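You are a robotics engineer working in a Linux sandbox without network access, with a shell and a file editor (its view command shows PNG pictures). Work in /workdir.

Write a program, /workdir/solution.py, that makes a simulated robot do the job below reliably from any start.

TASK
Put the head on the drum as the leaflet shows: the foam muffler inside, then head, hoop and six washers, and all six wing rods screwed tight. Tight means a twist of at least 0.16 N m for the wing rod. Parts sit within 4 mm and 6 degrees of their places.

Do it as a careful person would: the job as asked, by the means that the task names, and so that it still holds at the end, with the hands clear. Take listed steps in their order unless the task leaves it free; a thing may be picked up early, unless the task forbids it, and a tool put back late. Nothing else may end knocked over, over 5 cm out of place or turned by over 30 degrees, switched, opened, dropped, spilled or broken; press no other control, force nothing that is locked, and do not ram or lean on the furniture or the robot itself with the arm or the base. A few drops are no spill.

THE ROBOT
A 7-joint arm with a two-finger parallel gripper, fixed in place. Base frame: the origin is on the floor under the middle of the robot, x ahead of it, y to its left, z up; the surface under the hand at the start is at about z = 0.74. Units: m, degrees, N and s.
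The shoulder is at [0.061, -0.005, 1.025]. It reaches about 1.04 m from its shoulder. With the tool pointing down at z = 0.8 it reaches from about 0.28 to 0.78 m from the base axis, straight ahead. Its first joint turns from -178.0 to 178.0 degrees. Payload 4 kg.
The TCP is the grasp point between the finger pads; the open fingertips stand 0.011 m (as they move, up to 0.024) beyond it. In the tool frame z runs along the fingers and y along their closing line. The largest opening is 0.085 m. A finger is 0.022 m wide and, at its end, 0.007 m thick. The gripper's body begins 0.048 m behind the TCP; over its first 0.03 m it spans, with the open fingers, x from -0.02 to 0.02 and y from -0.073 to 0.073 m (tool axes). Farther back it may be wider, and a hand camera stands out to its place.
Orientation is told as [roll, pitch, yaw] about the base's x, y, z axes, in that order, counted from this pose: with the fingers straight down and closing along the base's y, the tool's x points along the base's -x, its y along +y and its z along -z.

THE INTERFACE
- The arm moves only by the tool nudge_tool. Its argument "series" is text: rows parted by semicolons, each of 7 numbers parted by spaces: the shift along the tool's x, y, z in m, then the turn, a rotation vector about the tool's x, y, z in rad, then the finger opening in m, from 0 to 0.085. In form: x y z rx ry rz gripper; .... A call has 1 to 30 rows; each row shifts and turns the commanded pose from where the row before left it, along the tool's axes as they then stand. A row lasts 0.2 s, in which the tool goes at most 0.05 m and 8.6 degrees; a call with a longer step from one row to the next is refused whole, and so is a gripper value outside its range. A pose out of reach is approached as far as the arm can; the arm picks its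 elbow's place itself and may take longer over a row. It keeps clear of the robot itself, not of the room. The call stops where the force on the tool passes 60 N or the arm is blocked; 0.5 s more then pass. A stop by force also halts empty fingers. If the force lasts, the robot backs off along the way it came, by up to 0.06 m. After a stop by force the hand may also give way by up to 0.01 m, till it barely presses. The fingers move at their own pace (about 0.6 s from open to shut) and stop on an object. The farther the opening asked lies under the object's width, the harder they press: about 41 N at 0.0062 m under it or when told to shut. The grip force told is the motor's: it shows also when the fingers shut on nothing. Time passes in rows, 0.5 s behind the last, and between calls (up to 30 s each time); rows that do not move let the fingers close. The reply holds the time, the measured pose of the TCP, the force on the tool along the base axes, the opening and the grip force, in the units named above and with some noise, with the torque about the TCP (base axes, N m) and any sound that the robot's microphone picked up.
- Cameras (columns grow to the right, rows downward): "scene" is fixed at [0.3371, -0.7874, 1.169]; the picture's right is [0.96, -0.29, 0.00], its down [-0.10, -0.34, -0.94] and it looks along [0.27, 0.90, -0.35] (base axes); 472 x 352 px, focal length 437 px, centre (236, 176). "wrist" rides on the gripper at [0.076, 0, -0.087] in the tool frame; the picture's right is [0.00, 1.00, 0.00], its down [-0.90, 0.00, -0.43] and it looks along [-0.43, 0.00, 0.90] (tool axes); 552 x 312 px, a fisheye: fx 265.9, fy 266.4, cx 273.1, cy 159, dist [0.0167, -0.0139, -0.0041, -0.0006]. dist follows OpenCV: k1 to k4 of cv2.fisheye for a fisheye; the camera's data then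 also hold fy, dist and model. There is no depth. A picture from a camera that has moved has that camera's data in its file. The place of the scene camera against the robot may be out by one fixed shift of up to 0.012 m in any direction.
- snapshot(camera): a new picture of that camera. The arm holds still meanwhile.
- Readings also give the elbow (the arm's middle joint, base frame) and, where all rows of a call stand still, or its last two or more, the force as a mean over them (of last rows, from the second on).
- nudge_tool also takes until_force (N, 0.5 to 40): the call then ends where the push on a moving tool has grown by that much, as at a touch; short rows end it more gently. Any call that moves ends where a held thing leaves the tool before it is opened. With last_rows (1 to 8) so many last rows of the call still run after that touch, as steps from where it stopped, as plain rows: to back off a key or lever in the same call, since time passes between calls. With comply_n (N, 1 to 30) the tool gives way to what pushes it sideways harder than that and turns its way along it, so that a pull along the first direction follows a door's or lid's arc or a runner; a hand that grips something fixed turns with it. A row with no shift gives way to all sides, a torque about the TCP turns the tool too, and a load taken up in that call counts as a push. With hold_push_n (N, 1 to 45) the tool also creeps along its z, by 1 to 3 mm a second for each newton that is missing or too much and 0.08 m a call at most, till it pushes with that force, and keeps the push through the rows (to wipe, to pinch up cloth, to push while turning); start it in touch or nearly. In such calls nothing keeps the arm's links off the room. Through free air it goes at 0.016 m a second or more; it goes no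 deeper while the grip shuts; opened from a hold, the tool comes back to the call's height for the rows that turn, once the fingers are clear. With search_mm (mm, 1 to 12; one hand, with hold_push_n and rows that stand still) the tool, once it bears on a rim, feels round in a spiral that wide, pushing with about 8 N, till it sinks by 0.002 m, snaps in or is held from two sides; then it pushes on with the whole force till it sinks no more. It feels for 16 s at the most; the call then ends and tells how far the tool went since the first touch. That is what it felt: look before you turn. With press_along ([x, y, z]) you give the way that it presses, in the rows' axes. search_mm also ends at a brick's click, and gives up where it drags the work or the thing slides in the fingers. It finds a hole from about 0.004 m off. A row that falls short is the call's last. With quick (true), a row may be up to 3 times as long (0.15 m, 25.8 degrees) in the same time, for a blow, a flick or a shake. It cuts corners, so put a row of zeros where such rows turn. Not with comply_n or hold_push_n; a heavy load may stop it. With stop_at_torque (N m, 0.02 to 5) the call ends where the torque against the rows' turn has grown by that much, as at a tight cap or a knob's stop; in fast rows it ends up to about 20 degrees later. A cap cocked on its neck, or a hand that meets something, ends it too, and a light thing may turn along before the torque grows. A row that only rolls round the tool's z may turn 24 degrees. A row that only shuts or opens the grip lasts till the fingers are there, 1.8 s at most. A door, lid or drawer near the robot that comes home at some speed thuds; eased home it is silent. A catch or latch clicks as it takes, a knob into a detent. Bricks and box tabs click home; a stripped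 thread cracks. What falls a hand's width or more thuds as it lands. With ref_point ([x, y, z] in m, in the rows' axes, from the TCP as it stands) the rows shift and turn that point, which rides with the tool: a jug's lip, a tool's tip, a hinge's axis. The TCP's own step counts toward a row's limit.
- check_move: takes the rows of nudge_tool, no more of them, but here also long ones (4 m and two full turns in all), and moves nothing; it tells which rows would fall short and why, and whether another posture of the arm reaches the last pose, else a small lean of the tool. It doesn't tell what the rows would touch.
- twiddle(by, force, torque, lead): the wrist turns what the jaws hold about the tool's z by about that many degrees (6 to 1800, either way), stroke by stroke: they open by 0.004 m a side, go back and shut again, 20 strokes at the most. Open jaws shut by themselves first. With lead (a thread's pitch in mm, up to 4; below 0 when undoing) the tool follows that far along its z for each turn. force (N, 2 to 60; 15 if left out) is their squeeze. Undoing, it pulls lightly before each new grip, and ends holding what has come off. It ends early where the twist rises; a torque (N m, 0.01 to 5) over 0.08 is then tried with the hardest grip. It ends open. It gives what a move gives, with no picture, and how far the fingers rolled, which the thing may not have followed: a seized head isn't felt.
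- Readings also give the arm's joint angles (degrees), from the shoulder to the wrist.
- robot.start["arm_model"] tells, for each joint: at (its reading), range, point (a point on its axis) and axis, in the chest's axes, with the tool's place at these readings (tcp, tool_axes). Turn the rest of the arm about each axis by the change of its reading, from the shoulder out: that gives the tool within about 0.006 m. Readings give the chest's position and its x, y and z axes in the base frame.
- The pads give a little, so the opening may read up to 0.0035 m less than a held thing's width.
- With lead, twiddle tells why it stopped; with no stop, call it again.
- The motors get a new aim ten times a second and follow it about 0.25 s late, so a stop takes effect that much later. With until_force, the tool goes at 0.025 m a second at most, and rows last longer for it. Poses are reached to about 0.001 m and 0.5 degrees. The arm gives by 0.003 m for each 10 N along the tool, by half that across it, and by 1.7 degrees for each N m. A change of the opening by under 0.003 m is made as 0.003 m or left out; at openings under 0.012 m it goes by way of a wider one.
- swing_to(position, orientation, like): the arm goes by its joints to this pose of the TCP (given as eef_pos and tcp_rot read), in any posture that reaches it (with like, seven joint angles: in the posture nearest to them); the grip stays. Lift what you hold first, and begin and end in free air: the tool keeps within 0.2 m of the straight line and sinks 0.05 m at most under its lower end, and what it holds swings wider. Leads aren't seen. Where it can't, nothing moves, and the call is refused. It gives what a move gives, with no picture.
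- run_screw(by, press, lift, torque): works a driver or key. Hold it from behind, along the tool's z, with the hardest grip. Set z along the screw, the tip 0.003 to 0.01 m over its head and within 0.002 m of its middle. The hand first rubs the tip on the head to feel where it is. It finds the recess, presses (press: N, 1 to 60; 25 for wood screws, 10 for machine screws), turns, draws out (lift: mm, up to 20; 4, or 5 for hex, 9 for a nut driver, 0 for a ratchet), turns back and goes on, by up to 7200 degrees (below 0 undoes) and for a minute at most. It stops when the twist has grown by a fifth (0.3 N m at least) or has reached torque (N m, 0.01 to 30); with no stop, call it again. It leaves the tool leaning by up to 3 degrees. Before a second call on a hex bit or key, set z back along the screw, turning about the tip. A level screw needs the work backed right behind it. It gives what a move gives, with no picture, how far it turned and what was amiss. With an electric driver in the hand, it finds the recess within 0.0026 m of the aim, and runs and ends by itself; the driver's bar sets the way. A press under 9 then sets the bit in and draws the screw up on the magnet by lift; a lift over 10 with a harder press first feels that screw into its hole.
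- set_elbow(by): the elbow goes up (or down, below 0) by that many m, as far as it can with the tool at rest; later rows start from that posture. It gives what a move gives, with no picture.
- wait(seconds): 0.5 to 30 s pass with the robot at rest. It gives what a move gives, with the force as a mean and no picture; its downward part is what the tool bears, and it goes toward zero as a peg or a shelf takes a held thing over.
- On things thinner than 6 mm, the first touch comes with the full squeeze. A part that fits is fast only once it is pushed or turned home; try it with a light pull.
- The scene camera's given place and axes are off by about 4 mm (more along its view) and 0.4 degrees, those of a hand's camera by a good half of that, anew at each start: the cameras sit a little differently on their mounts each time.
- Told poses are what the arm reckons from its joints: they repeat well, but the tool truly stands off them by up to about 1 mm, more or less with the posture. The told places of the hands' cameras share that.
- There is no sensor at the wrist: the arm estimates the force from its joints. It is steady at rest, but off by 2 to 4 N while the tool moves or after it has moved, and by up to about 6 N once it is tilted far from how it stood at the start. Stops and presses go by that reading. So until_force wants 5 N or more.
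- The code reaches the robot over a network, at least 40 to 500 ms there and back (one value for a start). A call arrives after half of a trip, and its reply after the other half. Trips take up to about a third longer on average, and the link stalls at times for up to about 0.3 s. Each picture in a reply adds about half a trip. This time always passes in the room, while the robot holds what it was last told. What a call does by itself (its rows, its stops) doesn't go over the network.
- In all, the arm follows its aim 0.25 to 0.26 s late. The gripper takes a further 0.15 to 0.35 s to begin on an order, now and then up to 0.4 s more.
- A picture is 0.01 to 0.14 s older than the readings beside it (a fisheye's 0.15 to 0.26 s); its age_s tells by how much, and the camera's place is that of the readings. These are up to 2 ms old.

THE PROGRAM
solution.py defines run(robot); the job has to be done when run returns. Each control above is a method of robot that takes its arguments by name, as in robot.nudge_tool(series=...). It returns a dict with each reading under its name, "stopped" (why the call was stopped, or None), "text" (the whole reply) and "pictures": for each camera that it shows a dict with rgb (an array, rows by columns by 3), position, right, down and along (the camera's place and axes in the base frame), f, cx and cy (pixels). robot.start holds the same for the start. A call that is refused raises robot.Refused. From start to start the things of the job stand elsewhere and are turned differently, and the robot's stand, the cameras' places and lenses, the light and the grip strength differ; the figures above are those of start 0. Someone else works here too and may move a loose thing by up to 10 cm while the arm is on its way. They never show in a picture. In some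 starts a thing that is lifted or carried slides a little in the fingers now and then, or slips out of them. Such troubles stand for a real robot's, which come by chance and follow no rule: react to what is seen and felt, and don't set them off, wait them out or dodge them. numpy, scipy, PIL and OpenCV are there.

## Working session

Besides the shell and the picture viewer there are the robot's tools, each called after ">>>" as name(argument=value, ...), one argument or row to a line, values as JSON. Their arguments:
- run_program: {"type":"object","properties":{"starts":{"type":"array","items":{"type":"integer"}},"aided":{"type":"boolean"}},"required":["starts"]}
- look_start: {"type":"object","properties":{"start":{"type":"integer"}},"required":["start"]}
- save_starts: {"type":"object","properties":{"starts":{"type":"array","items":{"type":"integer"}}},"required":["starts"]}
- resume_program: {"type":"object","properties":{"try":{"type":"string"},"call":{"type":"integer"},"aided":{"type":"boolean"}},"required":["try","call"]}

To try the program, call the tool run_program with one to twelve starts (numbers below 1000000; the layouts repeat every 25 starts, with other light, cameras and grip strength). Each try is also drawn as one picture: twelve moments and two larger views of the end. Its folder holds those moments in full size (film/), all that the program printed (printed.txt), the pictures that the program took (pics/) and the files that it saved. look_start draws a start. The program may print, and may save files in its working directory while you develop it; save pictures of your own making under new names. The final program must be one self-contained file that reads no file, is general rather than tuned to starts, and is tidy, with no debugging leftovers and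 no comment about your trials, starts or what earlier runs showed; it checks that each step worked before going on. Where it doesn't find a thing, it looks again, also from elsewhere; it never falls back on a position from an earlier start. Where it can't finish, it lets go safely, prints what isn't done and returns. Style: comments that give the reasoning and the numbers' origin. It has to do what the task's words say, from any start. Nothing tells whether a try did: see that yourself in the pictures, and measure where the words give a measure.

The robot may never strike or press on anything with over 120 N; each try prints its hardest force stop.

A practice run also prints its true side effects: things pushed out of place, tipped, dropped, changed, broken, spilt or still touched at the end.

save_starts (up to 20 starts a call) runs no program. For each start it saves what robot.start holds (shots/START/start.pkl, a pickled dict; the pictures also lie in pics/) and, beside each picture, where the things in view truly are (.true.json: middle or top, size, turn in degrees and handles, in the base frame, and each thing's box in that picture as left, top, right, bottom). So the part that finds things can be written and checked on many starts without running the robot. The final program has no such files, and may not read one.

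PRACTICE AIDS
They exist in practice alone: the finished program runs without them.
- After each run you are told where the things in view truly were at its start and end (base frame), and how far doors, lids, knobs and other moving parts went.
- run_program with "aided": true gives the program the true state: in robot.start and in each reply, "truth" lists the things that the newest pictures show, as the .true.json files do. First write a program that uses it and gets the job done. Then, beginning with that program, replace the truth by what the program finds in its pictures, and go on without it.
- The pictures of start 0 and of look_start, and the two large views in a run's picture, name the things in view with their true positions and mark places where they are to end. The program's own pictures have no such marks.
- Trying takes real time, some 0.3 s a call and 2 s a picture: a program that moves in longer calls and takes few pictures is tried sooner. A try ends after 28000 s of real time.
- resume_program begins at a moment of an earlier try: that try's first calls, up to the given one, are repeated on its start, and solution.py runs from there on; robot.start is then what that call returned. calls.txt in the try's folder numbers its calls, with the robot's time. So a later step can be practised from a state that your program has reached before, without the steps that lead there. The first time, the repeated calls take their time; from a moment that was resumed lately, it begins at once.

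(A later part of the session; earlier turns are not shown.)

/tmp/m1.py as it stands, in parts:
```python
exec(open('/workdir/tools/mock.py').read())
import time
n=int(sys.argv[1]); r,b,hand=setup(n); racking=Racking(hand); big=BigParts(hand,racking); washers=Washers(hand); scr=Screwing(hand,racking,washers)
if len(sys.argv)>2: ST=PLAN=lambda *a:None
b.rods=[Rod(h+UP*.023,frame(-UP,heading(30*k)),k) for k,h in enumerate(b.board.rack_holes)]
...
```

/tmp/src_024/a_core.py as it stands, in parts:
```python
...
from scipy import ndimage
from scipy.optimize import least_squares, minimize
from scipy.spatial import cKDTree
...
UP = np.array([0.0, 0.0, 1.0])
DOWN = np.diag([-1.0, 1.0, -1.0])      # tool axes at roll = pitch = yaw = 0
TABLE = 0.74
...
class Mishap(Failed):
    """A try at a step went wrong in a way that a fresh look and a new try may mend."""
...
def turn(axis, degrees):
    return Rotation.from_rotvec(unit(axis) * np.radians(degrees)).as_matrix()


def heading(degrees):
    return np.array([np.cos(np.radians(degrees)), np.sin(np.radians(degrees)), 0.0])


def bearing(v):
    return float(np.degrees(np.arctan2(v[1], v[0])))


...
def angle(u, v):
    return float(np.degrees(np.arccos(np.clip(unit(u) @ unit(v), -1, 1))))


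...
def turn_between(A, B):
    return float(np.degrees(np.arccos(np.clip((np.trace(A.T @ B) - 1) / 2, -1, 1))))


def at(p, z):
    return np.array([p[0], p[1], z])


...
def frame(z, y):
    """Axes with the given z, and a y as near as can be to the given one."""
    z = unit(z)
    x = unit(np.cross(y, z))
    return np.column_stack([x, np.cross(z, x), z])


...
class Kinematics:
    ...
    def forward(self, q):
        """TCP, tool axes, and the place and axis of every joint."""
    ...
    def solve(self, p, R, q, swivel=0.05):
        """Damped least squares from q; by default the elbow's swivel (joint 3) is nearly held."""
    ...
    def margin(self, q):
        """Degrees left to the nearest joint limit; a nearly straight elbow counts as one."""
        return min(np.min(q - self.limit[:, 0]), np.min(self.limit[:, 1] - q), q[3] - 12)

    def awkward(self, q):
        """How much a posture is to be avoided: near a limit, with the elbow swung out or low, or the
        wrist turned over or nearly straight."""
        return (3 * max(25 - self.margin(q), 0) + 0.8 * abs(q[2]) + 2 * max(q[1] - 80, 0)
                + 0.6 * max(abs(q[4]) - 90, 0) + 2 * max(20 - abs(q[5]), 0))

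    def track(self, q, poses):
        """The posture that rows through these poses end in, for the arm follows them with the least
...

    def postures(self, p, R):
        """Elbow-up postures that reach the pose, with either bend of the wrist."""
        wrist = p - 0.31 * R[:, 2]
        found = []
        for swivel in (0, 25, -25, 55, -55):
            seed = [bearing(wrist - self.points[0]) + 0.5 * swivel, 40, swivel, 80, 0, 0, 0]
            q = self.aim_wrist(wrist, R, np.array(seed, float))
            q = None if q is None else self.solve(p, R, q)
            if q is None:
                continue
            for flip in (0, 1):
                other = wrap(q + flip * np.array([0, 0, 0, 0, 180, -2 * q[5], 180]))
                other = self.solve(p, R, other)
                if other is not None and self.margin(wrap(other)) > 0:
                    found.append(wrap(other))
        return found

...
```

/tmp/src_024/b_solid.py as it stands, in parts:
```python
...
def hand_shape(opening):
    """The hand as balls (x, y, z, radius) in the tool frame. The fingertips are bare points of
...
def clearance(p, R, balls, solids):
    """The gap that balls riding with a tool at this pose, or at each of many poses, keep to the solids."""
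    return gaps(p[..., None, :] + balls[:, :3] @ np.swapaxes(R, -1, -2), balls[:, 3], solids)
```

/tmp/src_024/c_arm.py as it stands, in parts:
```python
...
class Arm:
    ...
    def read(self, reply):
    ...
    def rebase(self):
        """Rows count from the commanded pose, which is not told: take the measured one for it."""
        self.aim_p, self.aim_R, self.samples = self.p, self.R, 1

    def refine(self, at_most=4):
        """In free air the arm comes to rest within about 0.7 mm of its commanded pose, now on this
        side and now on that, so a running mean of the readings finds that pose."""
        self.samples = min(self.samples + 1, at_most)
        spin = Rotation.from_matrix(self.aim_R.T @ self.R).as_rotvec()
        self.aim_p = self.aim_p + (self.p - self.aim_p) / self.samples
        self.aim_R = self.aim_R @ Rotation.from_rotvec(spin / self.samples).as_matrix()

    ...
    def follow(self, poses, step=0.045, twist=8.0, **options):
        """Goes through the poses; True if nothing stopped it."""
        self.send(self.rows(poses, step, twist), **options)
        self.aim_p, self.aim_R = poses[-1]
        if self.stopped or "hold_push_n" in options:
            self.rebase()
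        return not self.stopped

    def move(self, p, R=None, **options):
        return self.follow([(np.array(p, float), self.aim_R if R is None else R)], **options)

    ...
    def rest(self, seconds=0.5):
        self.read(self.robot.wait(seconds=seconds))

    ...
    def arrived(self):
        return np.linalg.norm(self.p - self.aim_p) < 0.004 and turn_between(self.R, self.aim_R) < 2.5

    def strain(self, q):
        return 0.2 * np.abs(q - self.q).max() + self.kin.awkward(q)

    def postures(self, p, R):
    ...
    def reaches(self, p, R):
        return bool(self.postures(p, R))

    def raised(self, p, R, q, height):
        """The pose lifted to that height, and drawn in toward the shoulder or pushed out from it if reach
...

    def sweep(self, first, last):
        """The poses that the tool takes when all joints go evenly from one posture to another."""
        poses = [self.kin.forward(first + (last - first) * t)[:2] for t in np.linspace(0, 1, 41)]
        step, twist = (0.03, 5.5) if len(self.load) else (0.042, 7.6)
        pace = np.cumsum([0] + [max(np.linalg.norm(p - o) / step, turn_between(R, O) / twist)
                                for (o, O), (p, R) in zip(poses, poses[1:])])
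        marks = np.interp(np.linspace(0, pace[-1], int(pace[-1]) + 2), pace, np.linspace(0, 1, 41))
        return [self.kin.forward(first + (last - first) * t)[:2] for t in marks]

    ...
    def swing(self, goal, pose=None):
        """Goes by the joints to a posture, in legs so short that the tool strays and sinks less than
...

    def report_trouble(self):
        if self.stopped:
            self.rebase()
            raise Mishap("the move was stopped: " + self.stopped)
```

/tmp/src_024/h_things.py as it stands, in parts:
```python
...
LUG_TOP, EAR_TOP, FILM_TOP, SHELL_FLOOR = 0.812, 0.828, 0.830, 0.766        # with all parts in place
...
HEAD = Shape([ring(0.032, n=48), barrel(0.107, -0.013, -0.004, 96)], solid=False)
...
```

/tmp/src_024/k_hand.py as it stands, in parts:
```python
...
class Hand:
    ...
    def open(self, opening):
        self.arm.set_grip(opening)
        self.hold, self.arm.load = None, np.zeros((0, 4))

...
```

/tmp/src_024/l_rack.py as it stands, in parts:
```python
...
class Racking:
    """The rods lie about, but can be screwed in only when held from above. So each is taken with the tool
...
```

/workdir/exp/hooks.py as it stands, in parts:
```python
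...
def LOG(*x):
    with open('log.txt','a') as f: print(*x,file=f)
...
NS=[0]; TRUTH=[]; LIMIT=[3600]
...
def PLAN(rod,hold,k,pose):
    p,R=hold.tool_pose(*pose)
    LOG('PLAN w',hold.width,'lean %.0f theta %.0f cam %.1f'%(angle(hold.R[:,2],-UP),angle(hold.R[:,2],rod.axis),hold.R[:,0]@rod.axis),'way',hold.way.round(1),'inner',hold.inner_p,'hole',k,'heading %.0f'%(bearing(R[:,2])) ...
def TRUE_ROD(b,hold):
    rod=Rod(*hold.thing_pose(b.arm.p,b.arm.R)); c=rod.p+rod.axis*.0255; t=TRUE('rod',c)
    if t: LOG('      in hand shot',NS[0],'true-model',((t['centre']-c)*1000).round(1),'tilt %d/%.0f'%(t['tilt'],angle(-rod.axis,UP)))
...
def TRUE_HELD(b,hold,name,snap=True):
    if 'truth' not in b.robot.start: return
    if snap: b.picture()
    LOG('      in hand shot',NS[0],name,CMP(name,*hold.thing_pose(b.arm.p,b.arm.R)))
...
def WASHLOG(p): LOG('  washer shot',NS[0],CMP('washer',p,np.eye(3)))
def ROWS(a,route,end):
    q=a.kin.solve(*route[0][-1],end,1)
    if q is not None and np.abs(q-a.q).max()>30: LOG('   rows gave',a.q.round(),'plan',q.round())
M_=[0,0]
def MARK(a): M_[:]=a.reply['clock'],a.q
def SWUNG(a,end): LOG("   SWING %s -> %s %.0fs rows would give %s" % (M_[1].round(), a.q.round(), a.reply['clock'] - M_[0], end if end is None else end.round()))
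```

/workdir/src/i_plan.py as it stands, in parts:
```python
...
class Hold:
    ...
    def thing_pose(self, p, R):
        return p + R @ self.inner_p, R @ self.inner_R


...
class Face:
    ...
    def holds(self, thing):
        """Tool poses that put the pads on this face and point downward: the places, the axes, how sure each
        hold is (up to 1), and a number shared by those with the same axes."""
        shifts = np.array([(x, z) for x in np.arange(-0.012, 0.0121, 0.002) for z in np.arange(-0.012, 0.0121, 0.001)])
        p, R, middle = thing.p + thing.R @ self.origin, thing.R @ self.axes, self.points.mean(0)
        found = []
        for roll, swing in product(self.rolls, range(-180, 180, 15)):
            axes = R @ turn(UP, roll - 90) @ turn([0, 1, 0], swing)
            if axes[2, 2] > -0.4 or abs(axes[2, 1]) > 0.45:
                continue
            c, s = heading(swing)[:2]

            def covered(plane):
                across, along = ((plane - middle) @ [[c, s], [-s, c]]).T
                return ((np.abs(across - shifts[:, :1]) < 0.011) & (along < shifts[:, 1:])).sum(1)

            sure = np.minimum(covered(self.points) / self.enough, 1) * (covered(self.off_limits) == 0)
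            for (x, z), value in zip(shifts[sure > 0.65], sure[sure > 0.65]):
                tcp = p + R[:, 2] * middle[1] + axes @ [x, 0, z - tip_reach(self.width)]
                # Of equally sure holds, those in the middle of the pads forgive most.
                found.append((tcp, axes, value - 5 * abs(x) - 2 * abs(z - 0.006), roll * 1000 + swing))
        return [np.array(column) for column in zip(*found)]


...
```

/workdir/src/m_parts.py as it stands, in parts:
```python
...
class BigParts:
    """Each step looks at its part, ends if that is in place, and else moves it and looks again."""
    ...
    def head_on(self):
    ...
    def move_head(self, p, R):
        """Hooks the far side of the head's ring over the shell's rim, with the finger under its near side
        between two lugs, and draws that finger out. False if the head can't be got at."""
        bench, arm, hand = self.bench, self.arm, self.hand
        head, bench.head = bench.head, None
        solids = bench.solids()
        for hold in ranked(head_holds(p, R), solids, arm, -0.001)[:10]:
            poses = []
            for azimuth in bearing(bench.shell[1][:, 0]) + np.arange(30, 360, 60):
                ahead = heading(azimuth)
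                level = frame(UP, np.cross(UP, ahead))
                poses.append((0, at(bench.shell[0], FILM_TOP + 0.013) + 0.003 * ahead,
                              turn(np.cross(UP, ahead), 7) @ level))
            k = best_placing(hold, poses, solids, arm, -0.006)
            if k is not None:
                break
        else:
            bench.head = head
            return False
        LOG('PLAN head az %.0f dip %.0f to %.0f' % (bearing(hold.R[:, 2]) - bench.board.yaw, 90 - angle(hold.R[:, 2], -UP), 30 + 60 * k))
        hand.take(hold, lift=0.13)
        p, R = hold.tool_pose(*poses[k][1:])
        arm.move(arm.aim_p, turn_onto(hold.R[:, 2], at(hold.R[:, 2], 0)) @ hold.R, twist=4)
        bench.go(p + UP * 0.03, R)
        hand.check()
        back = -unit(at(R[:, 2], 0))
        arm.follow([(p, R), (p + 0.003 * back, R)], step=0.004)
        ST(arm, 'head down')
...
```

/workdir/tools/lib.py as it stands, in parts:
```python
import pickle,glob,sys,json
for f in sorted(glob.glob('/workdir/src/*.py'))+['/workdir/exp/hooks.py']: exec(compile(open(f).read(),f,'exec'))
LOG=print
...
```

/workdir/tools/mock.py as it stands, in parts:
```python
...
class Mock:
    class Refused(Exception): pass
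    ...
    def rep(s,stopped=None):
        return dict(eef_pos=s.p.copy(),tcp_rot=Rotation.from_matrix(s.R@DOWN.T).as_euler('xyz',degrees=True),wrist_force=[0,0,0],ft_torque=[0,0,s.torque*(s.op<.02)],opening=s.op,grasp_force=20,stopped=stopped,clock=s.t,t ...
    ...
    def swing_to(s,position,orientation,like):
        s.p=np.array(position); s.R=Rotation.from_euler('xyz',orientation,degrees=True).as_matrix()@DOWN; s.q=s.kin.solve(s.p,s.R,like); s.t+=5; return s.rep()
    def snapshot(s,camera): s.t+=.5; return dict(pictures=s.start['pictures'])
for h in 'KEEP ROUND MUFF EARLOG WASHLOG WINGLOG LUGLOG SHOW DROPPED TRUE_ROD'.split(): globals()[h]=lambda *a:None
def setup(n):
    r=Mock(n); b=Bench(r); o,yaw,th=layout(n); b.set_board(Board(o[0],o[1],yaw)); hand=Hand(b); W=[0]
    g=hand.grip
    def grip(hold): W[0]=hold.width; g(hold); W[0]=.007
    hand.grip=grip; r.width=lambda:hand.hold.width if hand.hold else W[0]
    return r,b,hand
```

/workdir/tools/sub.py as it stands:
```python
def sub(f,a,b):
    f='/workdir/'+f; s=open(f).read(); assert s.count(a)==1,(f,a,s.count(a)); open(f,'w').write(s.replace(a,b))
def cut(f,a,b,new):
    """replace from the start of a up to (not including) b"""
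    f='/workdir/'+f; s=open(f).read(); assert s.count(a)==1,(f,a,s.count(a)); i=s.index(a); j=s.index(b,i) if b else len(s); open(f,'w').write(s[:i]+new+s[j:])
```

```bash
cd /workdir && cp -r src /tmp/src_025 && python3 - <<'EOF'
exec(open('tools/sub.py').read())
sub('src/a_core.py','from scipy.optimize import least_squares, minimize','from scipy.optimize import least_squares')
sub('src/a_core.py','''    def postures(self, p, R):
        """Elbow-up''','''    def with_elbow_up(self, q):
        """The posture that raising the elbow leads to, with the tool at rest."""
        p, R = self.forward(q)[:2]
        for swivel in np.arange(abs(q[2]) - 6, 14, -6):
            higher = self.solve(p, R, np.r_[q[:2], np.sign(q[2]) * swivel, q[3:]])
            if higher is None or self.margin(higher) < 3 or np.abs(higher - q).max() > 30:
                break
            q = higher
        return q

    def postures(self, p, R):
        """Elbow-up''')
cut('src/c_arm.py','    def sweep(self, first, last):','    def report_trouble','''    def sweep(self, first, last, level=False):
        """The poses that the tool takes when all joints go evenly from one posture to another. With `level`
        it only turns that way, and its TCP keeps to an even arc about the base."""
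        (r0, a0, z0), (r1, a1, z1) = [(np.hypot(*p[:2]), bearing(p), p[2])
                                      for p in (self.kin.forward(q)[0] for q in (first, last))]

        def pose(t):
            p, R = self.kin.forward(first + (last - first) * t)[:2]
            return (r0 + (r1 - r0) * t) * heading(a0 + (a1 - a0) * t) + UP * (z0 + (z1 - z0) * t) if level else p, R

        poses = [pose(t) for t in np.linspace(0, 1, 41)]
        step, twist = (0.03, 5.5) if len(self.load) else (0.042, 7.6)
        pace = np.cumsum([0] + [max(np.linalg.norm(p - o) / step, turn_between(R, O) / twist)
                                for (o, O), (p, R) in zip(poses, poses[1:])])
        return [pose(t) for t in np.interp(np.linspace(0, pace[-1], int(pace[-1]) + 2), pace, np.linspace(0, 1, 41))]

    def route(self, p, R, goal, solids, lowest, level=False, detour=False):
        """Up, and across to over a posture at the first height that is clear of the solids: the poses on the
        way and the last one's posture; None if no height is clear. On the detour, the wrist changes its bend in
        the plane of the arm, which is the only way that rows surely take it through being straight."""
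        balls = np.vstack([hand_shape(round(max(self.grip, self.opening), 3)), self.load])
        lowest = max(lowest, p[2], self.aim_p[2])
        for height in [lowest] + [h for h in (0.87, 0.90, 0.93, 0.97, 1.01, 1.06, 1.12) if h > lowest + 0.01]:
            up, first = self.raised(self.aim_p, self.aim_R, self.q, height)
            over, last = self.raised(p, R, goal, height)
            stops = [first] + [q * [1, 1, 0, 1, 0, 1, 1] for q in (first, last) if detour] + [last]
            across = [pose for leg in zip(stops, stops[1:]) for pose in self.sweep(*leg, level)[1:]]
            if clearance(*map(np.array, zip(*across)), balls, solids).min() > 0.015:
                return [(up, self.aim_R)] + across[:-1] + [(over, R)], last
        return None

    def comes_well(self, q, p, R, goal, leeway):
        """Whether rows go on from a posture to the pose, and end not much more awkwardly than the goal."""
        end = None if q is None else self.kin.track(q, [(p, R)])
        return end is not None and self.kin.awkward(end) < self.kin.awkward(goal) + leeway

    def by_rows(self, p, R, goals, solids, leeway, detour=False):
        """Goes to over a pose by rows, if they lead to a good posture. Turns of the tool make the elbow
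        swing out, so it is raised again. True if all that came out as foreseen."""
        for goal, level in product(goals, (True, False)):
            route = self.route(p, R, goal, solids, TABLE, level, detour)
            end = route and self.kin.track(self.q, route[0])
            if end is not None and self.comes_well(self.kin.with_elbow_up(end), p, R, goal, leeway):
                self.follow(route[0])
                self.report_trouble()
                MARK(self)
                if abs(self.q[2]) > 25:
                    self.read(self.robot.set_elbow(by=0.3))
                ROWS(self, end, leeway, detour)
                return self.comes_well(self.q, p, R, goal, leeway + 30)
        return False

    def by_swing(self, p, R, goals, solids):
        """Goes to over a pose by the joints, in legs so short that the tool strays and sinks less than swing_to
        allows, for then it takes the straight way. False if that is refused."""
        def direct(first, last):
            way = np.array([pose[0] for pose in self.sweep(first, last)])
            return min(way[0, 2], way[-1, 2]) - way[:, 2].min() < 0.03 and \\
                np.linalg.norm(way - np.linspace(way[0], way[-1], len(way)), axis=1).max() < 0.12

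        for goal in goals[:2]:
            route = self.route(p, R, goal, solids, 0.97)
            if route is None:
                continue
            MARK(self)
            self.move(*route[0][0])
            self.report_trouble()
            legs = next((n for n in range(1, 8) if all(map(direct, np.linspace(self.q, route[1], n + 1),
                                                           np.linspace(self.q, route[1], n + 1)[1:]))), 8)
            stops = np.linspace(self.q, route[1], legs + 1)[1:]
            with suppress(self.robot.Refused):
                for q, (there, axes) in zip(stops, [self.kin.forward(q)[:2] for q in stops[:-1]] + route[0][-1:]):
                    angles = Rotation.from_matrix(axes @ DOWN.T @ turn([0, 1, 0], 0.001)).as_euler("xyz", degrees=True)
                    self.read(self.robot.swing_to(position=there.tolist(), orientation=angles.tolist(), like=q.tolist()))
                    self.aim_p, self.aim_R, self.samples = there, axes, 4
                    self.report_trouble()
                SWUNG(self, goal)
                return self.comes_well(self.q, p, R, goal, 100)
            LOG('   REFUSED', self.q.round(), goal.round())
        return False

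    def travel(self, p, R, solids):
        """Goes to a pose over the solids: by rows, which keep lowest, else by a swing, else in a poorer posture."""
        p = np.array(p, float)
        goals = self.postures(p, R)[:4]
        if not goals:
            raise Mishap("a place is out of reach")
        if not (self.by_rows(p, R, goals, solids, 25) or self.by_swing(p, R, goals, solids)
                or self.by_rows(p, R, goals, solids, 70) or self.by_rows(p, R, goals, solids, 70, detour=True)
                or self.by_rows(p, R, goals, solids, 300)):
            NOWAY(self, p, R, solids)
            raise Mishap("there is no way to a place")
        self.refine()
        if np.linalg.norm(p - self.aim_p) > 1e-4:
            self.move(p, R)
            self.report_trouble()
            self.refine()
        if not self.arrived():
            self.rebase()
            raise Mishap("the arm fell short of a place")

''')
cut('exp/hooks.py','def ROWS(','M_=','''def ROWS(a,end,leeway,detour):
    up=a.kin.with_elbow_up(end)
    if leeway>25 or np.abs(up-a.q)[3:].max()>25 or (abs(M_[1][2])>25 and len(ELB)<12):
        if abs(M_[1][2])>25: ELB.append(1)
        LOG('   rows',leeway,detour,'gave',M_[1].round(),'plan',end.round(),'elbow',a.q.round(),'plan',up.round(),'%.1fs'%(a.reply['clock']-M_[0]))
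ELB=[]
def NOWAY(a,p,R,solids):
    LOG('   NOWAY',a.q.round(),p,[g.round() for g in a.postures(p,R)])
    try: pickle.dump(dict(q=a.q,aim=(a.aim_p,a.aim_R),p=p,R=R,load=a.load,grip=a.grip,solids=[(type(s).__name__,s.__dict__) for s in solids]),open('noway_%d.pkl'%NS[0],'wb'))
    except Exception: pass
''')
cut('exp/hooks.py','def SWUNG(',None,'''def SWUNG(a,goal): LOG("   SWING %s -> %s %.0fs goal %s" % (M_[1].round(), a.q.round(), a.reply['clock'] - M_[0], goal.round()))
''')
sub('tools/mock.py','    def snapshot(','''    def set_elbow(s,by): s.q=s.kin.with_elbow_up(s.q); s.t+=1.5; return s.rep()
    def snapshot(''')
sub('tools/mock.py',"s.p=np.array(position);","\n        if getattr(s,'refuse',0): raise s.Refused()\n        s.p=np.array(position);")
sub('tools/mock.py',"DROPPED TRUE_ROD","DROPPED TRUE_ROD TRUE_HELD")
EOF
sed -i 's/^if len(sys.argv)>2: ST=PLAN=lambda \*a:None/if len(sys.argv)>2: ST=PLAN=lambda *a:None; ELB+=[1]*20; r.refuse=sys.argv[2]=="r"/' /tmp/m1.py
cd /tmp && time python3 /tmp/m1.py 12 q 2>&1 | sed -E 's/ +/ /g' | cut -c1-200 | grep -vE "pull|twist|drag"
```

```text
PLAN muffler ring lean 0 0.055
muffler 39.09999999999999
PLAN head az -60 dip 23 to 30
 rows 300 False gave [-93. 94. -97. 107. 44. 22. 138.] plan [-93. 94. -97. 107. 44. 22. 138.] elbow [-94. 89. -91. 107. 24. 18. 155.] plan [-94. 89. -91. 107. 24. 18. 155.] 1.5s
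head 96.50000000000031
draw need 0.07
draw need 0.0
draw 129.50000000000045 [-0.0336 0.0141 0.812 ]
hoop miss 314.6
hoop miss 0.0
hoop 173.2999999999994
washers 365.6999999999955
start 3 446.8999999999938 1.9166666666666667
start 0 545.0999999999947 1.9166666666666667
start 2 648.8000000000043 2.1666666666666665
start 5 752.0000000000141 2.25
start 1 847.9000000000228 2.25
start 4 943.8000000000316 2.25
tight 3 1037.0000000000398 5.938405921707514
tight 0 1130.200000000048 5.9384058778636595
tight 2 1226.200000000057 6.1884058742966985
tight 5 1322.2000000000658 6.271739177398195
tight 1 1415.600000000074 6.271739233723793
tight 4 1510.4000000000826 6.271739238478795
done 1521.8000000000839 50.644599111
real	0m51.028s
user	0m48.168s
sys	0m2.611s
```

```bash
cd /tmp && cat > /tmp/m2.py <<'EOF'
exec(open('/workdir/tools/mock.py').read())
n=int(sys.argv[1]); r,b,hand=setup(n); racking=Racking(hand); big=BigParts(hand,racking); arm=b.arm
ST=PLAN=lambda *a:None
def locate(shape,guess):
    b.over(guess)
    return (guess,b.shell[1] if shape is not HEAD else np.eye(3))
b.locate=locate
tr=arm.travel
def travel(p,R,solids):
    if len(arm.load):
        print('from',arm.q.round(),arm.p,'to',p,R[:,2],R[:,0])
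        for g in arm.postures(p,R)[:4]:
            print(' goal',g.round(),round(arm.kin.awkward(g)))
            for lv in (1,0):
                rt=arm.route(p,R,g,solids,0,lv); e=rt and arm.kin.track(arm.q,rt[0])
                print('    ',lv,rt and (rt[0][0][0][2],rt[1].round()),None if e is None else (e.round(),arm.kin.with_elbow_up(e).round()))
    tr(p,R,solids)
arm.travel=travel
big.head_on()
EOF
python3 /tmp/m2.py 12 | sed -E 's/ +/ /g'
```

```text
 rows 25 False gave [ -8. 27. -31. 64. 16. 80. -12.] plan [ -8. 27. -31. 64. 16. 80. -12.] elbow [ -1. 26. -19. 65. 10. 79. -7.] plan [ -1. 26. -19. 65. 10. 79. -7.] 1.5s
PLAN head az -60 dip 23 to 30
from [ 58. 78. 15. 48. 64. 101. -35.] [0.6216 0.261 0.9308] to [ 0.5924 -0.1931 0.8831] [ 0.8596 0.4963 -0.1219] [-0.5 0.866 -0. ]
 goal [ -53. 61. -0. 106. -96. 82. -103.] 3
 1 (np.float64(0.97), array([ -53., 49., -0., 109., -94., 81., -112.])) None
 0 None None
 goal [-53. 61. -0. 106. 84. -82. 77.] 0
 1 (np.float64(1.01), array([-53., 44., -0., 108., 87., -80., 62.])) (array([-93., 94., -96., 107., 42., 22., 140.]), array([-94., 89., -90., 107., 22., 18., 158.]))
 0 None None
 goal [ -69. 65. -25. 106. -85. 61. -102.] 20
 1 (np.float64(1.01), array([ -69., 48., -25., 108., -86., 64., -118.])) None
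 0 None None
 goal [-69. 65. -25. 105. 95. -61. 78.] 23
 1 (np.float64(1.06), array([-69., 41., -25., 107., 95., -65., 55.])) (array([-94., 85., -96., 106., 25., 20., 148.]), array([-94., 80., -90., 106., 3., 19., 168.]))
 0 None None
 rows 300 False gave [-93. 94. -96. 107. 42. 22. 140.] plan [-93. 94. -96. 107. 42. 22. 140.] elbow [-94. 89. -90. 107. 22. 18. 158.] plan [-94. 89. -90. 107. 22. 18. 158.] 1.5s
```

```bash
cd /workdir && python3 - <<'EOF'
exec(open('tools/sub.py').read())
sub('src/c_arm.py','''    def strain(self, q):
        return 0.2 * np.abs(q - self.q).max() + self.kin.awkward(q)
''','''    def strain(self, q, start=None):
        """What it costs to go to a posture, from the present one or another: a change of the wrist's bend
        costs extra, for it takes a swing."""
        start = self.q if start is None else start
        return 0.2 * np.abs(q - start).max() + 20 * (q[5] * start[5] < 0) + self.kin.awkward(q)
''')
sub('src/i_plan.py','''    found = []
    for cost, k, p, R in sorted(options, key=lambda option: option[0]):
        postures = arm.postures(p, R)
        if postures and arm.reaches(p + UP * 0.04, R):
            found.append((cost + arm.strain(postures[0]), k))
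''','''    found, start = [], (arm.postures(hold.p, hold.R) + [arm.q])[0]
    for cost, k, p, R in sorted(options, key=lambda option: option[0]):
        postures = arm.postures(p, R)
        if postures and arm.reaches(p + UP * 0.04, R):
            found.append((cost + min(arm.strain(q, start) for q in postures), k))
''')
EOF
cat > /tmp/m2.py <<'EOF'
exec(open('/workdir/tools/mock.py').read())
ST=PLAN=lambda *a:None; ELB+=[1]*20
for n in map(int,sys.argv[1:]):
  r,b,hand=setup(n); racking=Racking(hand); big=BigParts(hand,racking); arm=b.arm
  def locate(shape,guess):
    b.over(guess)
    return (guess,b.shell[1] if shape is not HEAD else np.eye(3))
  b.locate=locate
  tr=arm.travel; fo=arm.follow; T=[0,0]
  def follow(poses,*a,**k):
    if hand.hold:
        for p,R in poses: P,Q=hand.hold.thing_pose(p,R); T[:]=max(T[0],angle(Q[:,2],UP)),max(T[1],P[2])
    return fo(poses,*a,**k)
  def travel(p,R,solids):
    q=arm.q; tr(p,R,solids)
    if len(arm.load): print(n,'carry',q.round(),arm.q.round(),'tilt %.0f z %.2f'%tuple(T))
  arm.travel=travel; arm.follow=follow
  try: big.head_on()
  except Failed as e: print(n,e)
EOF
cd /tmp; (python3 /tmp/m2.py $(seq 0 12) > o1.txt & python3 /tmp/m2.py $(seq 13 24) > o2.txt; wait); cat o1.txt o2.txt | sed -E 's/ +/ /g' | cut -c1-200
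```

```text
PLAN head az 60 dip 23 to 30
0 carry [ -17. 64. -24. 102. -109. 64. -97.] [ -36. 62. -15. 122. -123. 74. -80.] tilt 23 z 0.94
PLAN head az 60 dip 23 to 30
1 carry [ -22. 62. -20. 111. -105. 71. -93.] [ -44. 61. -9. 126. -113. 78. -81.] tilt 23 z 0.94
PLAN head az 60 dip 23 to 330
2 carry [ 1. 59. 3. 113. -119. 88. -99.] [ 59. 61. 17. 117. 99. 68. -90.] tilt 23 z 0.94
PLAN head az 60 dip 23 to 330
3 carry [ 17. 59. 7. 111. 46. -87. 79.] [ 48. 63. -10. 101. -82. -90. 107.] tilt 23 z 1.14
PLAN head az -48 dip 23 to 330
4 carry [ 68. 79. 23. 48. 60. 95. -33.] [ 47. 62. 18. 128. 116. 73. -105.] tilt 23 z 0.95
PLAN head az 63 dip 23 to 330
5 carry [ 46. 63. -11. 94. -118. 69. -105.] [104. 65. 18. 94. 90. 65. -68.] tilt 128 z 1.06
PLAN head az 61 dip 23 to 30
6 carry [ -60. 65. -22. 97. -108. 64. -101.] [ -78. 62. -14. 120. -125. 73. -82.] tilt 23 z 0.94
PLAN head az 60 dip 23 to 330
7 carry [ -18. 63. -23. 112. -112. 68. -89.] [ 50. 60. 6. 116. 102. 77. -88.] tilt 115 z 1.06
PLAN head az -60 dip 23 to 30
 NOWAY [ 54. 84. 21. 34. 62. 101. -26.] [ 0.6424 -0.1931 0.8831] [array([ -48., 62., -0., 100., -100., 80., -108.]), array([ -64., 66., -25., 99., -88., 60., -106.]), array([-48., 62., -0., 100., 80.,
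MISHAP there is no way to a place t 24.99999999999998
8 carry [ 54. 84. 21. 34. 62. 101. -26.] [ 50. 77. 11. 40. 52. 91. -29.] tilt 23 z 0.94
PLAN head az -60 dip 23 to 30
 NOWAY [ 54. 84. 21. 34. 62. 101. -26.] [ 0.6424 -0.1931 0.8831] [array([ -48., 62., -0., 100., -100., 80., -108.]), array([ -64., 66., -25., 99., -88., 60., -106.]), array([-48., 62., -0., 100., 80.,
MISHAP there is no way to a place t 58.80000000000011
8 carry [ 54. 84. 21. 34. 62. 101. -26.] [ 50. 77. 11. 40. 52. 91. -29.] tilt 23 z 0.94
PLAN head az -60 dip 23 to 30
 NOWAY [ 54. 84. 21. 34. 62. 101. -26.] [ 0.6424 -0.1931 0.8831] [array([ -48., 62., -0., 100., -100., 80., -108.]), array([ -64., 66., -25., 99., -88., 60., -106.]), array([-48., 62., -0., 100., 80.,
MISHAP there is no way to a place t 92.6000000000003
8 carry [ 54. 84. 21. 34. 62. 101. -26.] [ 50. 77. 11. 40. 52. 91. -29.] tilt 23 z 0.94
PLAN head az -60 dip 23 to 30
 NOWAY [ 54. 84. 21. 34. 62. 101. -26.] [ 0.6424 -0.1931 0.8831] [array([ -48., 62., -0., 100., -100., 80., -108.]), array([ -64., 66., -25., 99., -88., 60., -106.]), array([-48., 62., -0., 100., 80.,
MISHAP there is no way to a place t 126.6000000000005
8 carry [ 54. 84. 21. 34. 62. 101. -26.] [ 50. 77. 11. 40. 52. 91. -29.] tilt 23 z 0.94
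PLAN head az -60 dip 23 to 30
 NOWAY [ 54. 84. 21. 34. 62. 101. -26.] [ 0.6424 -0.1931 0.8831] [array([ -48., 62., -0., 100., -100., 80., -108.]), array([ -64., 66., -25., 99., -88., 60., -106.]), array([-48., 62., -0., 100., 80.,
MISHAP there is no way to a place t 160.39999999999975
8 carry [ 54. 84. 21. 34. 62. 101. -26.] [ 50. 77. 11. 40. 52. 91. -29.] tilt 23 z 0.94
PLAN head az -60 dip 23 to 30
 NOWAY [ 54. 84. 21. 34. 62. 101. -26.] [ 0.6424 -0.1931 0.8831] [array([ -48., 62., -0., 100., -100., 80., -108.]), array([ -64., 66., -25., 99., -88., 60., -106.]), array([-48., 62., -0., 100., 80.,
MISHAP there is no way to a place t 194.39999999999895
8 carry [ 54. 84. 21. 34. 62. 101. -26.] [ 50. 77. 11. 40. 52. 91. -29.] tilt 23 z 0.94
PLAN head az -60 dip 23 to 30
 NOWAY [ 54. 84. 21. 34. 62. 101. -26.] [ 0.6424 -0.1931 0.8831] [array([ -48., 62., -0., 100., -100., 80., -108.]), array([ -64., 66., -25., 99., -88., 60., -106.]), array([-48., 62., -0., 100., 80.,
MISHAP there is no way to a place t 228.39999999999816
8 carry [ 54. 84. 21. 34. 62. 101. -26.] [ 50. 77. 11. 40. 52. 91. -29.] tilt 23 z 0.94
PLAN head az -60 dip 23 to 30
 NOWAY [ 54. 84. 21. 34. 62. 101. -26.] [ 0.6424 -0.1931 0.8831] [array([ -48., 62., -0., 100., -100., 80., -108.]), array([ -64., 66., -25., 99., -88., 60., -106.]), array([-48., 62., -0., 100., 80.,
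MISHAP there is no way to a place t 262.39999999999736
8 carry [ 54. 84. 21. 34. 62. 101. -26.] [ 50. 77. 11. 40. 52. 91. -29.] tilt 23 z 0.94
8 the head is not on the shell
PLAN head az 60 dip 23 to 30
9 carry [ -17. 60. -13. 111. -108. 77. -95.] [ -38. 60. -2. 126. -114. 84. -84.] tilt 23 z 0.94
PLAN head az -48 dip 23 to 330
10 carry [ 68. 79. 23. 48. 60. 95. -33.] [ 47. 62. 18. 128. 116. 72. -105.] tilt 23 z 0.95
PLAN head az -52 dip 23 to 330
11 carry [ 60. 81. 22. 42. 62. 94. -30.] [ 32. 61. 13. 125. 127. 76. -101.] tilt 23 z 0.96
PLAN head az -60 dip 23 to 30
 rows 300 False gave [-93. 94. -96. 107. 42. 22. 140.] plan [-93. 94. -96. 107. 42. 22. 140.] elbow [-94. 89. -90. 107. 22. 18. 158.] plan [-94. 89. -90. 107. 22. 18. 158.] 1.5s
12 carry [ 58. 78. 15. 48. 64. 101. -35.] [-94. 104. -83. 105. 29. 19. 168.] tilt 51 z 1.01
PLAN head az 60 dip 23 to 330
13 carry [ 20. 59. 11. 111. 45. -89. 76.] [ 50. 63. -7. 101. -84. -87. 107.] tilt 23 z 1.15
PLAN head az -48 dip 23 to 330
14 carry [ 68. 79. 25. 48. 58. 94. -33.] [ 44. 61. 14. 128. 116. 75. -103.] tilt 23 z 0.95
PLAN head az 60 dip 23 to 330
15 carry [ 20. 59. 10. 111. 45. -89. 77.] [ 50. 63. -8. 101. -83. -88. 107.] tilt 23 z 1.15
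PLAN head az 60 dip 23 to 30
16 carry [ -10. 62. -13. 102. -113. 73. -100.] [ -28. 60. -4. 123. -125. 82. -86.] tilt 23 z 0.94
PLAN head az -48 dip 23 to 330
17 carry [ 70. 80. 29. 49. 54. 92. -32.] [ 44. 61. 14. 128. 116. 75. -103.] tilt 23 z 0.96
PLAN head az 60 dip 23 to 330
18 carry [ 3. 59. 6. 113. -120. 91. -100.] [ 60. 61. 19. 117. 99. 66. -90.] tilt 23 z 0.94
PLAN head az 60 dip 23 to 30
19 carry [ -17. 64. -24. 102. -109. 64. -97.] [ -36. 62. -15. 123. -123. 74. -80.] tilt 23 z 0.94
PLAN head az 60 dip 23 to 30
20 carry [ -26. 66. -29. 101. -101. 61. -99.] [ -46. 63. -20. 118. -115. 67. -83.] tilt 23 z 0.94
PLAN head az 60 dip 23 to 330
21 carry [ 17. 59. 6. 111. 46. -87. 79.] [ 48. 63. -11. 101. -82. -90. 107.] tilt 23 z 1.14
PLAN head az 60 dip 23 to 330
22 carry [ -13. 61. -16. 112. -114. 74. -91.] [ 55. 61. 12. 117. 101. 72. -89.] tilt 116 z 1.06
PLAN head az 60 dip 23 to 330
23 carry [ 19. 59. 9. 111. 45. -88. 78.] [ 49. 63. -9. 101. -83. -89. 107.] tilt 23 z 1.15
PLAN head az 60 dip 23 to 30
24 carry [ -27. 66. -30. 101. -100. 60. -99.] [ -47. 63. -20. 118. -114. 66. -83.] tilt 23 z 0.94
```

```bash
cd /workdir && python3 - <<'EOF'
exec(open('tools/sub.py').read())
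sub('src/m_parts.py','''            for azimuth in bearing(bench.shell[1][:, 0]) + np.arange(30, 360, 60):
                ahead = heading(azimuth)
                level = frame(UP, np.cross(UP, ahead))
                poses.append((0, at(bench.shell[0], FILM_TOP + 0.013) + 0.003 * ahead,
                              turn(np.cross(UP, ahead), 7) @ level))
''','''            for gap, aside in product(range(30, 360, 60), (-13, 0, 13)):
                ahead = bench.shell[1] @ heading(gap + aside)
                swing = angle(ahead, at(hold.R[:, 2], 0))       # a wide one would make the wrist turn the head over
                if swing < 50:
                    poses.append((0.3 * swing + 0.5 * abs(aside), at(bench.shell[0], FILM_TOP + 0.013) + 0.003 * ahead,
                                  turn(np.cross(UP, ahead), 7) @ frame(UP, np.cross(UP, ahead))))
''')
sub('src/m_parts.py',"90 - angle(hold.R[:, 2], -UP), 30 + 60 * k))","90 - angle(hold.R[:, 2], -UP), bearing(poses[k][2][:, 0]) - bench.board.yaw))")
EOF
cd /tmp; (python3 /tmp/m2.py $(seq 0 12) > o1.txt & python3 /tmp/m2.py $(seq 13 24) > o2.txt; wait); cat o1.txt o2.txt | sed -E 's/ +/ /g' | cut -c1-200 | head -70
```

```text
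PLAN head az 60 dip 23 to 43
0 carry [ -17. 64. -24. 102. -109. 64. -97.] [ -40. 62. -12. 106. -100. 70. -100.] tilt 23 z 0.94
PLAN head az 60 dip 23 to 43
1 carry [ -22. 62. -20. 111. -105. 71. -93.] [ -45. 61. -7. 109. -93. 76. -100.] tilt 23 z 0.94
PLAN head az 60 dip 23 to 43
2 carry [ 1. 59. 3. 113. -119. 88. -99.] [ -23. 61. 17. 115. -107. 96. -98.] tilt 23 z 0.94
PLAN head az 60 dip 23 to 43
3 carry [ 17. 59. 7. 111. 46. -87. 79.] [ -6. 62. 20. 124. 59. -100. 85.] tilt 23 z 0.94
PLAN head az -48 dip 23 to -43
4 carry [ 68. 79. 23. 48. 60. 95. -33.] [ 48. 61. 14. 112. 94. 70. -83.] tilt 23 z 0.94
PLAN head az 63 dip 23 to 77
5 carry [ 46. 63. -11. 94. -118. 69. -105.] [ 24. 77. 4. 51. -82. 95. -140.] tilt 23 z 0.94
PLAN head az 61 dip 23 to 43
6 carry [ -60. 65. -22. 97. -108. 64. -101.] [ -82. 63. -11. 104. -102. 70. -101.] tilt 23 z 0.94
PLAN head az 60 dip 23 to 43
7 carry [ -18. 63. -23. 112. -112. 68. -89.] [-42. 61. -10. 114. -99. 74. -93.] tilt 23 z 0.94
PLAN head az -60 dip 23 to -77
8 carry [ 54. 84. 21. 34. 62. 101. -26.] [ 33. 77. 21. 54. 59. 85. -37.] tilt 23 z 0.94
PLAN head az 60 dip 23 to 43
9 carry [ -17. 60. -13. 111. -108. 77. -95.] [ -40. 61. 1. 109. -96. 82. -100.] tilt 23 z 0.94
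PLAN head az -48 dip 23 to -43
10 carry [ 68. 79. 23. 48. 60. 95. -33.] [ 48. 61. 14. 112. 94. 70. -83.] tilt 23 z 0.94
PLAN head az -52 dip 23 to -43
11 carry [ 60. 81. 22. 42. 62. 94. -30.] [ 39. 62. 15. 109. 102. 68. -83.] tilt 23 z 0.94
PLAN head az -60 dip 23 to -77
12 carry [ 58. 78. 15. 48. 64. 101. -35.] [ 35. 72. 17. 68. 62. 84. -46.] tilt 23 z 0.94
PLAN head az 60 dip 23 to 43
13 carry [ 20. 59. 11. 111. 45. -89. 76.] [ -8. 61. 18. 124. 60. -99. 85.] tilt 23 z 0.94
PLAN head az -48 dip 23 to -43
14 carry [ 68. 79. 25. 48. 58. 94. -33.] [ 49. 61. 16. 112. 93. 68. -83.] tilt 23 z 0.94
PLAN head az 60 dip 23 to 43
15 carry [ 20. 59. 10. 111. 45. -89. 77.] [ -4. 62. 23. 124. 58. -102. 83.] tilt 23 z 0.94
PLAN head az 60 dip 23 to 43
16 carry [ -10. 62. -13. 102. -113. 73. -100.] [ -32. 61. -1. 107. -104. 79. -102.] tilt 23 z 0.94
PLAN head az -48 dip 23 to -43
17 carry [ 70. 80. 29. 49. 54. 92. -32.] [ 50. 62. 16. 112. 93. 68. -83.] tilt 23 z 0.94
PLAN head az 60 dip 23 to 43
18 carry [ 3. 59. 6. 113. -120. 91. -100.] [ -20. 62. 20. 115. -108. 98. -99.] tilt 23 z 0.94
PLAN head az 60 dip 23 to 43
19 carry [ -17. 64. -24. 102. -109. 64. -97.] [ -40. 62. -13. 106. -100. 70. -100.] tilt 23 z 0.94
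PLAN head az 60 dip 23 to 43
20 carry [ -26. 66. -29. 101. -101. 61. -99.] [ -48. 64. -17. 101. -91. 66. -106.] tilt 23 z 0.94
PLAN head az 60 dip 23 to 43
21 carry [ 17. 59. 6. 111. 46. -87. 79.] [ -7. 62. 19. 124. 60. -100. 85.] tilt 23 z 0.94
PLAN head az 60 dip 23 to 43
22 carry [ -13. 61. -16. 112. -114. 74. -91.] [ -37. 60. -3. 115. -101. 80. -95.] tilt 23 z 0.94
PLAN head az 60 dip 23 to 43
23 carry [ 19. 59. 9. 111. 45. -88. 78.] [ -5. 62. 22. 124. 59. -101. 84.] tilt 23 z 0.94
PLAN head az 60 dip 23 to 43
24 carry [ -27. 66. -30. 101. -100. 60. -99.] [ -48. 64. -18. 101. -90. 66. -106.] tilt 23 z 0.94
```

```bash
cd /workdir && sed -n '/def move_hoop/,/def draw_drum/p' /tmp/src_024/m_parts.py; grep -n "def hoop_holds" -A14 /tmp/src_024/i_plan.py; grep -hE "hoop down|hoop miss|in hand shot.*hoop|located hoop" runs/024_start1{25,40,46,49,31,39,30}/log.txt | sed -E 's/ +/ /g' | cut -c1-170
```

```text
    def move_hoop(self, p, R):
        """Hooks the hoop's far side over the head's ring, draws it back and lowers the near side."""
        bench, arm, hand = self.bench, self.arm, self.hand
        bench.hoop = None
        solids = bench.solids()
        # On the drum, the head's film lets the inner finger in by only 14 mm.
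        depth = 0.016 if p[2] < 0.8 else 0.012
        centre, axes = bench.shell
        poses = [(0, at(centre, EAR_TOP + 0.011), axes @ turn(UP, 60 * k)) for k in range(6)]
        for hold in ranked(hoop_holds(p, R, depth), solids, arm, -0.001):
            k = best_placing(hold, poses, solids, arm, -0.001)
            if k is not None:
                break
        else:
            raise Failed("the hoop can't be got at")
        hand.take(hold, lift=0.14)
        # It droops in the fingers by 2 or 3 degrees, which is just the slant that is wanted.
        p, R = hold.tool_pose(*poses[k][1:])
        ahead = unit(at(centre - p, 0))
        bench.go(p + 0.003 * ahead + UP * 0.05, R)
        hand.check()
        arm.move(p + 0.003 * ahead + UP * 0.014, step=0.012)
        arm.refine()
        arm.follow([(p + 0.003 * ahead, R), (p - 0.0025 * ahead, R)], step=0.003)
        arm.shift(-UP * 0.015, step=0.002, until_force=5)
        ST(arm, 'hoop down')
        arm.move(at(p, arm.p[2] + 0.0005), step=0.002)
        hand.let_go(0.016)

    def draw_drum(self):
160:def hoop_holds(p, R, depth):
161-    """(Cost, hold) pairs for the hoop: from above, on its wall between two ears."""
162-    balls = balls_of(np.vstack([ring(0.105, -0.006), six()]), 0.01)
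163-    for azimuth in range(30, 360, 60):
164-        for side in (90, -90):
165-            tcp = p + R @ (0.1043 * heading(azimuth) + UP * (0.016 - depth + tip_reach(0.003)))
166-            yield 0, Hold(tcp, R @ tool(azimuth + side), 0.004, 0.024, R[:, 2], p, R, balls)
167-
168-
169-def best_placing(hold, poses, solids, arm, least_gap):
170-    """Of the thing's poses (cost, place, axes), the number of the one that the hand can best bring it down to
171-    and let go at; None if there is none."""
172-    options = []
173-    for k, (cost, p, R) in enumerate(poses):
174-        p, R = hold.tool_pose(p, R)
 located hoop shot 86 [ 0.025 -0.2949 0.768 ] true-model [ 0.2 -0.1 0. ] tilt 0/0.0 yaw 0.2 | free 0.91 [ 0. -0.1 0.9] tilt 0.3
hoop miss 312.6
 hoop down | p [ 0.6265 -0.0504 0.8547] err [0. 0. 0.] F [-0.3 0.4 -0.7] op 0.0028 27.8 q [-6 45 -1 75 0 60 8] t 903.4 STOP stopped in row 8: the force on the tool change
 located hoop shot 88 [-0.0861 -0.0073 0.828 ] true-model [ 0.3 -0.6 0. ] tilt 0/0.0 yaw -0.3 | free 0.86 [ 0.2 -0.1 0.7] tilt 0.2
hoop miss 1.3
 located hoop shot 82 [ 0.0243 -0.2949 0.768 ] true-model [-0.2 -0.3 0. ] tilt 0/0.0 yaw -0.2 | free 0.87 [ 0.3 -0.1 1. ] tilt 0.2
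hoop miss 304.5
 hoop down | p [0.5958 0.2595 0.8543] err [0. 0. 0.] F [ 0. -2.1 -0.8] op 0.0027 37.6 q [ 35 49 19 69 -16 65 -9] t 872.0 STOP stopped in row 8: the force on the tool chan
 located hoop shot 84 [-0.0522 -0.0123 0.828 ] true-model [ 0.4 -0.9 0. ] tilt 0/0.0 yaw -0.0 | free 0.75 [0.3 0.1 1. ] tilt 0.3
hoop miss 0.5
 located hoop shot 108 [ 0.025 -0.2943 0.768 ] true-model [ 0.5 -0.4 0. ] tilt 0/0.0 yaw -0.0 | free 0.90 [0.2 0. 0.7] tilt 0.1
hoop miss 307.6
 hoop down | p [0.5991 0.2629 0.8543] err [0. 0. 0.] F [ 0.3 -0.7 -0.7] op 0.0028 17.3 q [ 30 49 9 67 -7 65 -16] t 1380.0 STOP stopped in row 8: the force on the tool cha
 located hoop shot 110 [-0.0484 -0.0072 0.828 ] true-model [0.4 0.4 0. ] tilt 0/0.0 yaw -0.5 | free 0.85 [0.2 0.1 1.1] tilt 0.1
hoop miss 1.7
 located hoop shot 100 [ 0.0253 -0.2948 0.768 ] true-model [-0.1 0.3 -0. ] tilt 0/0.0 yaw -0.1 | free 0.92 [ 0.1 -0. 0.8] tilt 0.2
hoop miss 314.4
 hoop down | p [ 0.6229 -0.0946 0.8548] err [0. 0. 0.] F [ 0. -1. -1.5] op 0.0028 17.8 q [-6 45 8 75 -7 60 15] t 1324.2 STOP stopped in row 7: the force on the tool chang
 located hoop shot 102 [-0.0862 -0.0021 0.828 ] true-model [0.4 0.5 0. ] tilt 0/0.0 yaw -0.4 | free 0.85 [ 0.2 -0.1 1. ] tilt 0.1
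hoop miss 1.1
 located hoop shot 82 [ 0.025 -0.2947 0.768 ] true-model [-1.5 -0.7 0. ] tilt 0/0.0 yaw -0.0 | free 0.94 [-0.1 -0.1 0.5] tilt 0.2
hoop miss 319.1
 hoop down | p [ 0.4304 -0.4305 0.8545] err [0. 0. 0.] F [-0.2 0.8 -3.6] op 0.0027 28.1 q [-43 45 12 76 -10 60 15] t 841.6 STOP stopped in row 8: the force on the tool ch
 located hoop shot 84 [-0.1052 -0.0075 0.828 ] true-model [-1.3 -0.9 0. ] tilt 0/0.0 yaw 0.2 | free 0.89 [ 0.1 -0.2 0.8] tilt 0.3
hoop miss 1.7
 located hoop shot 322 [ 0.0247 -0.2951 0.768 ] true-model [-0. 0.1 0. ] tilt 0/0.0 yaw -0.2 | free 0.89 [ 0.3 -0. 1.2] tilt 0.4
hoop miss 306.8
 hoop down | p [0.6252 0.0749 0.8545] err [0. 0. 0.] F [ 2.3 0. -1.3] op 0.0029 23.3 q [ 15 45 13 75 -10 61 -2] t 3411.6 STOP stopped in row 7: the force on the tool chan
 located hoop shot 324 [-0.0358 0.0018 0.828 ] true-model [ 0.5 -0.8 0. ] tilt 0/0.0 yaw -0.5 | free 0.83 [ 0.2 -0.1 1.1] tilt 0.1
hoop miss 1.1
 located hoop shot 195 [ 0.0243 -0.295 0.768 ] true-model [-0.3 0.7 0. ] tilt 0/0.0 yaw -0.2 | free 0.90 [0.1 0.1 1. ] tilt 0.3
hoop miss 322.2
 hoop down | p [0.2715 0.5544 0.8547] err [0. 0. 0.] F [1.5 0.1 0.9] op 0.0027 23.2 q [ 78 49 18 69 -14 64 -7] t 2034.7 STOP stopped in row 6: the force on the tool chang
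 located hoop shot 197 [-0.1106 -0.0198 0.828 ] true-model [-1.4 0.5 0. ] tilt 0/0.0 yaw -0.3 | free 0.76 [0.1 0.3 0.7] tilt 0.2
hoop miss 1.8
```

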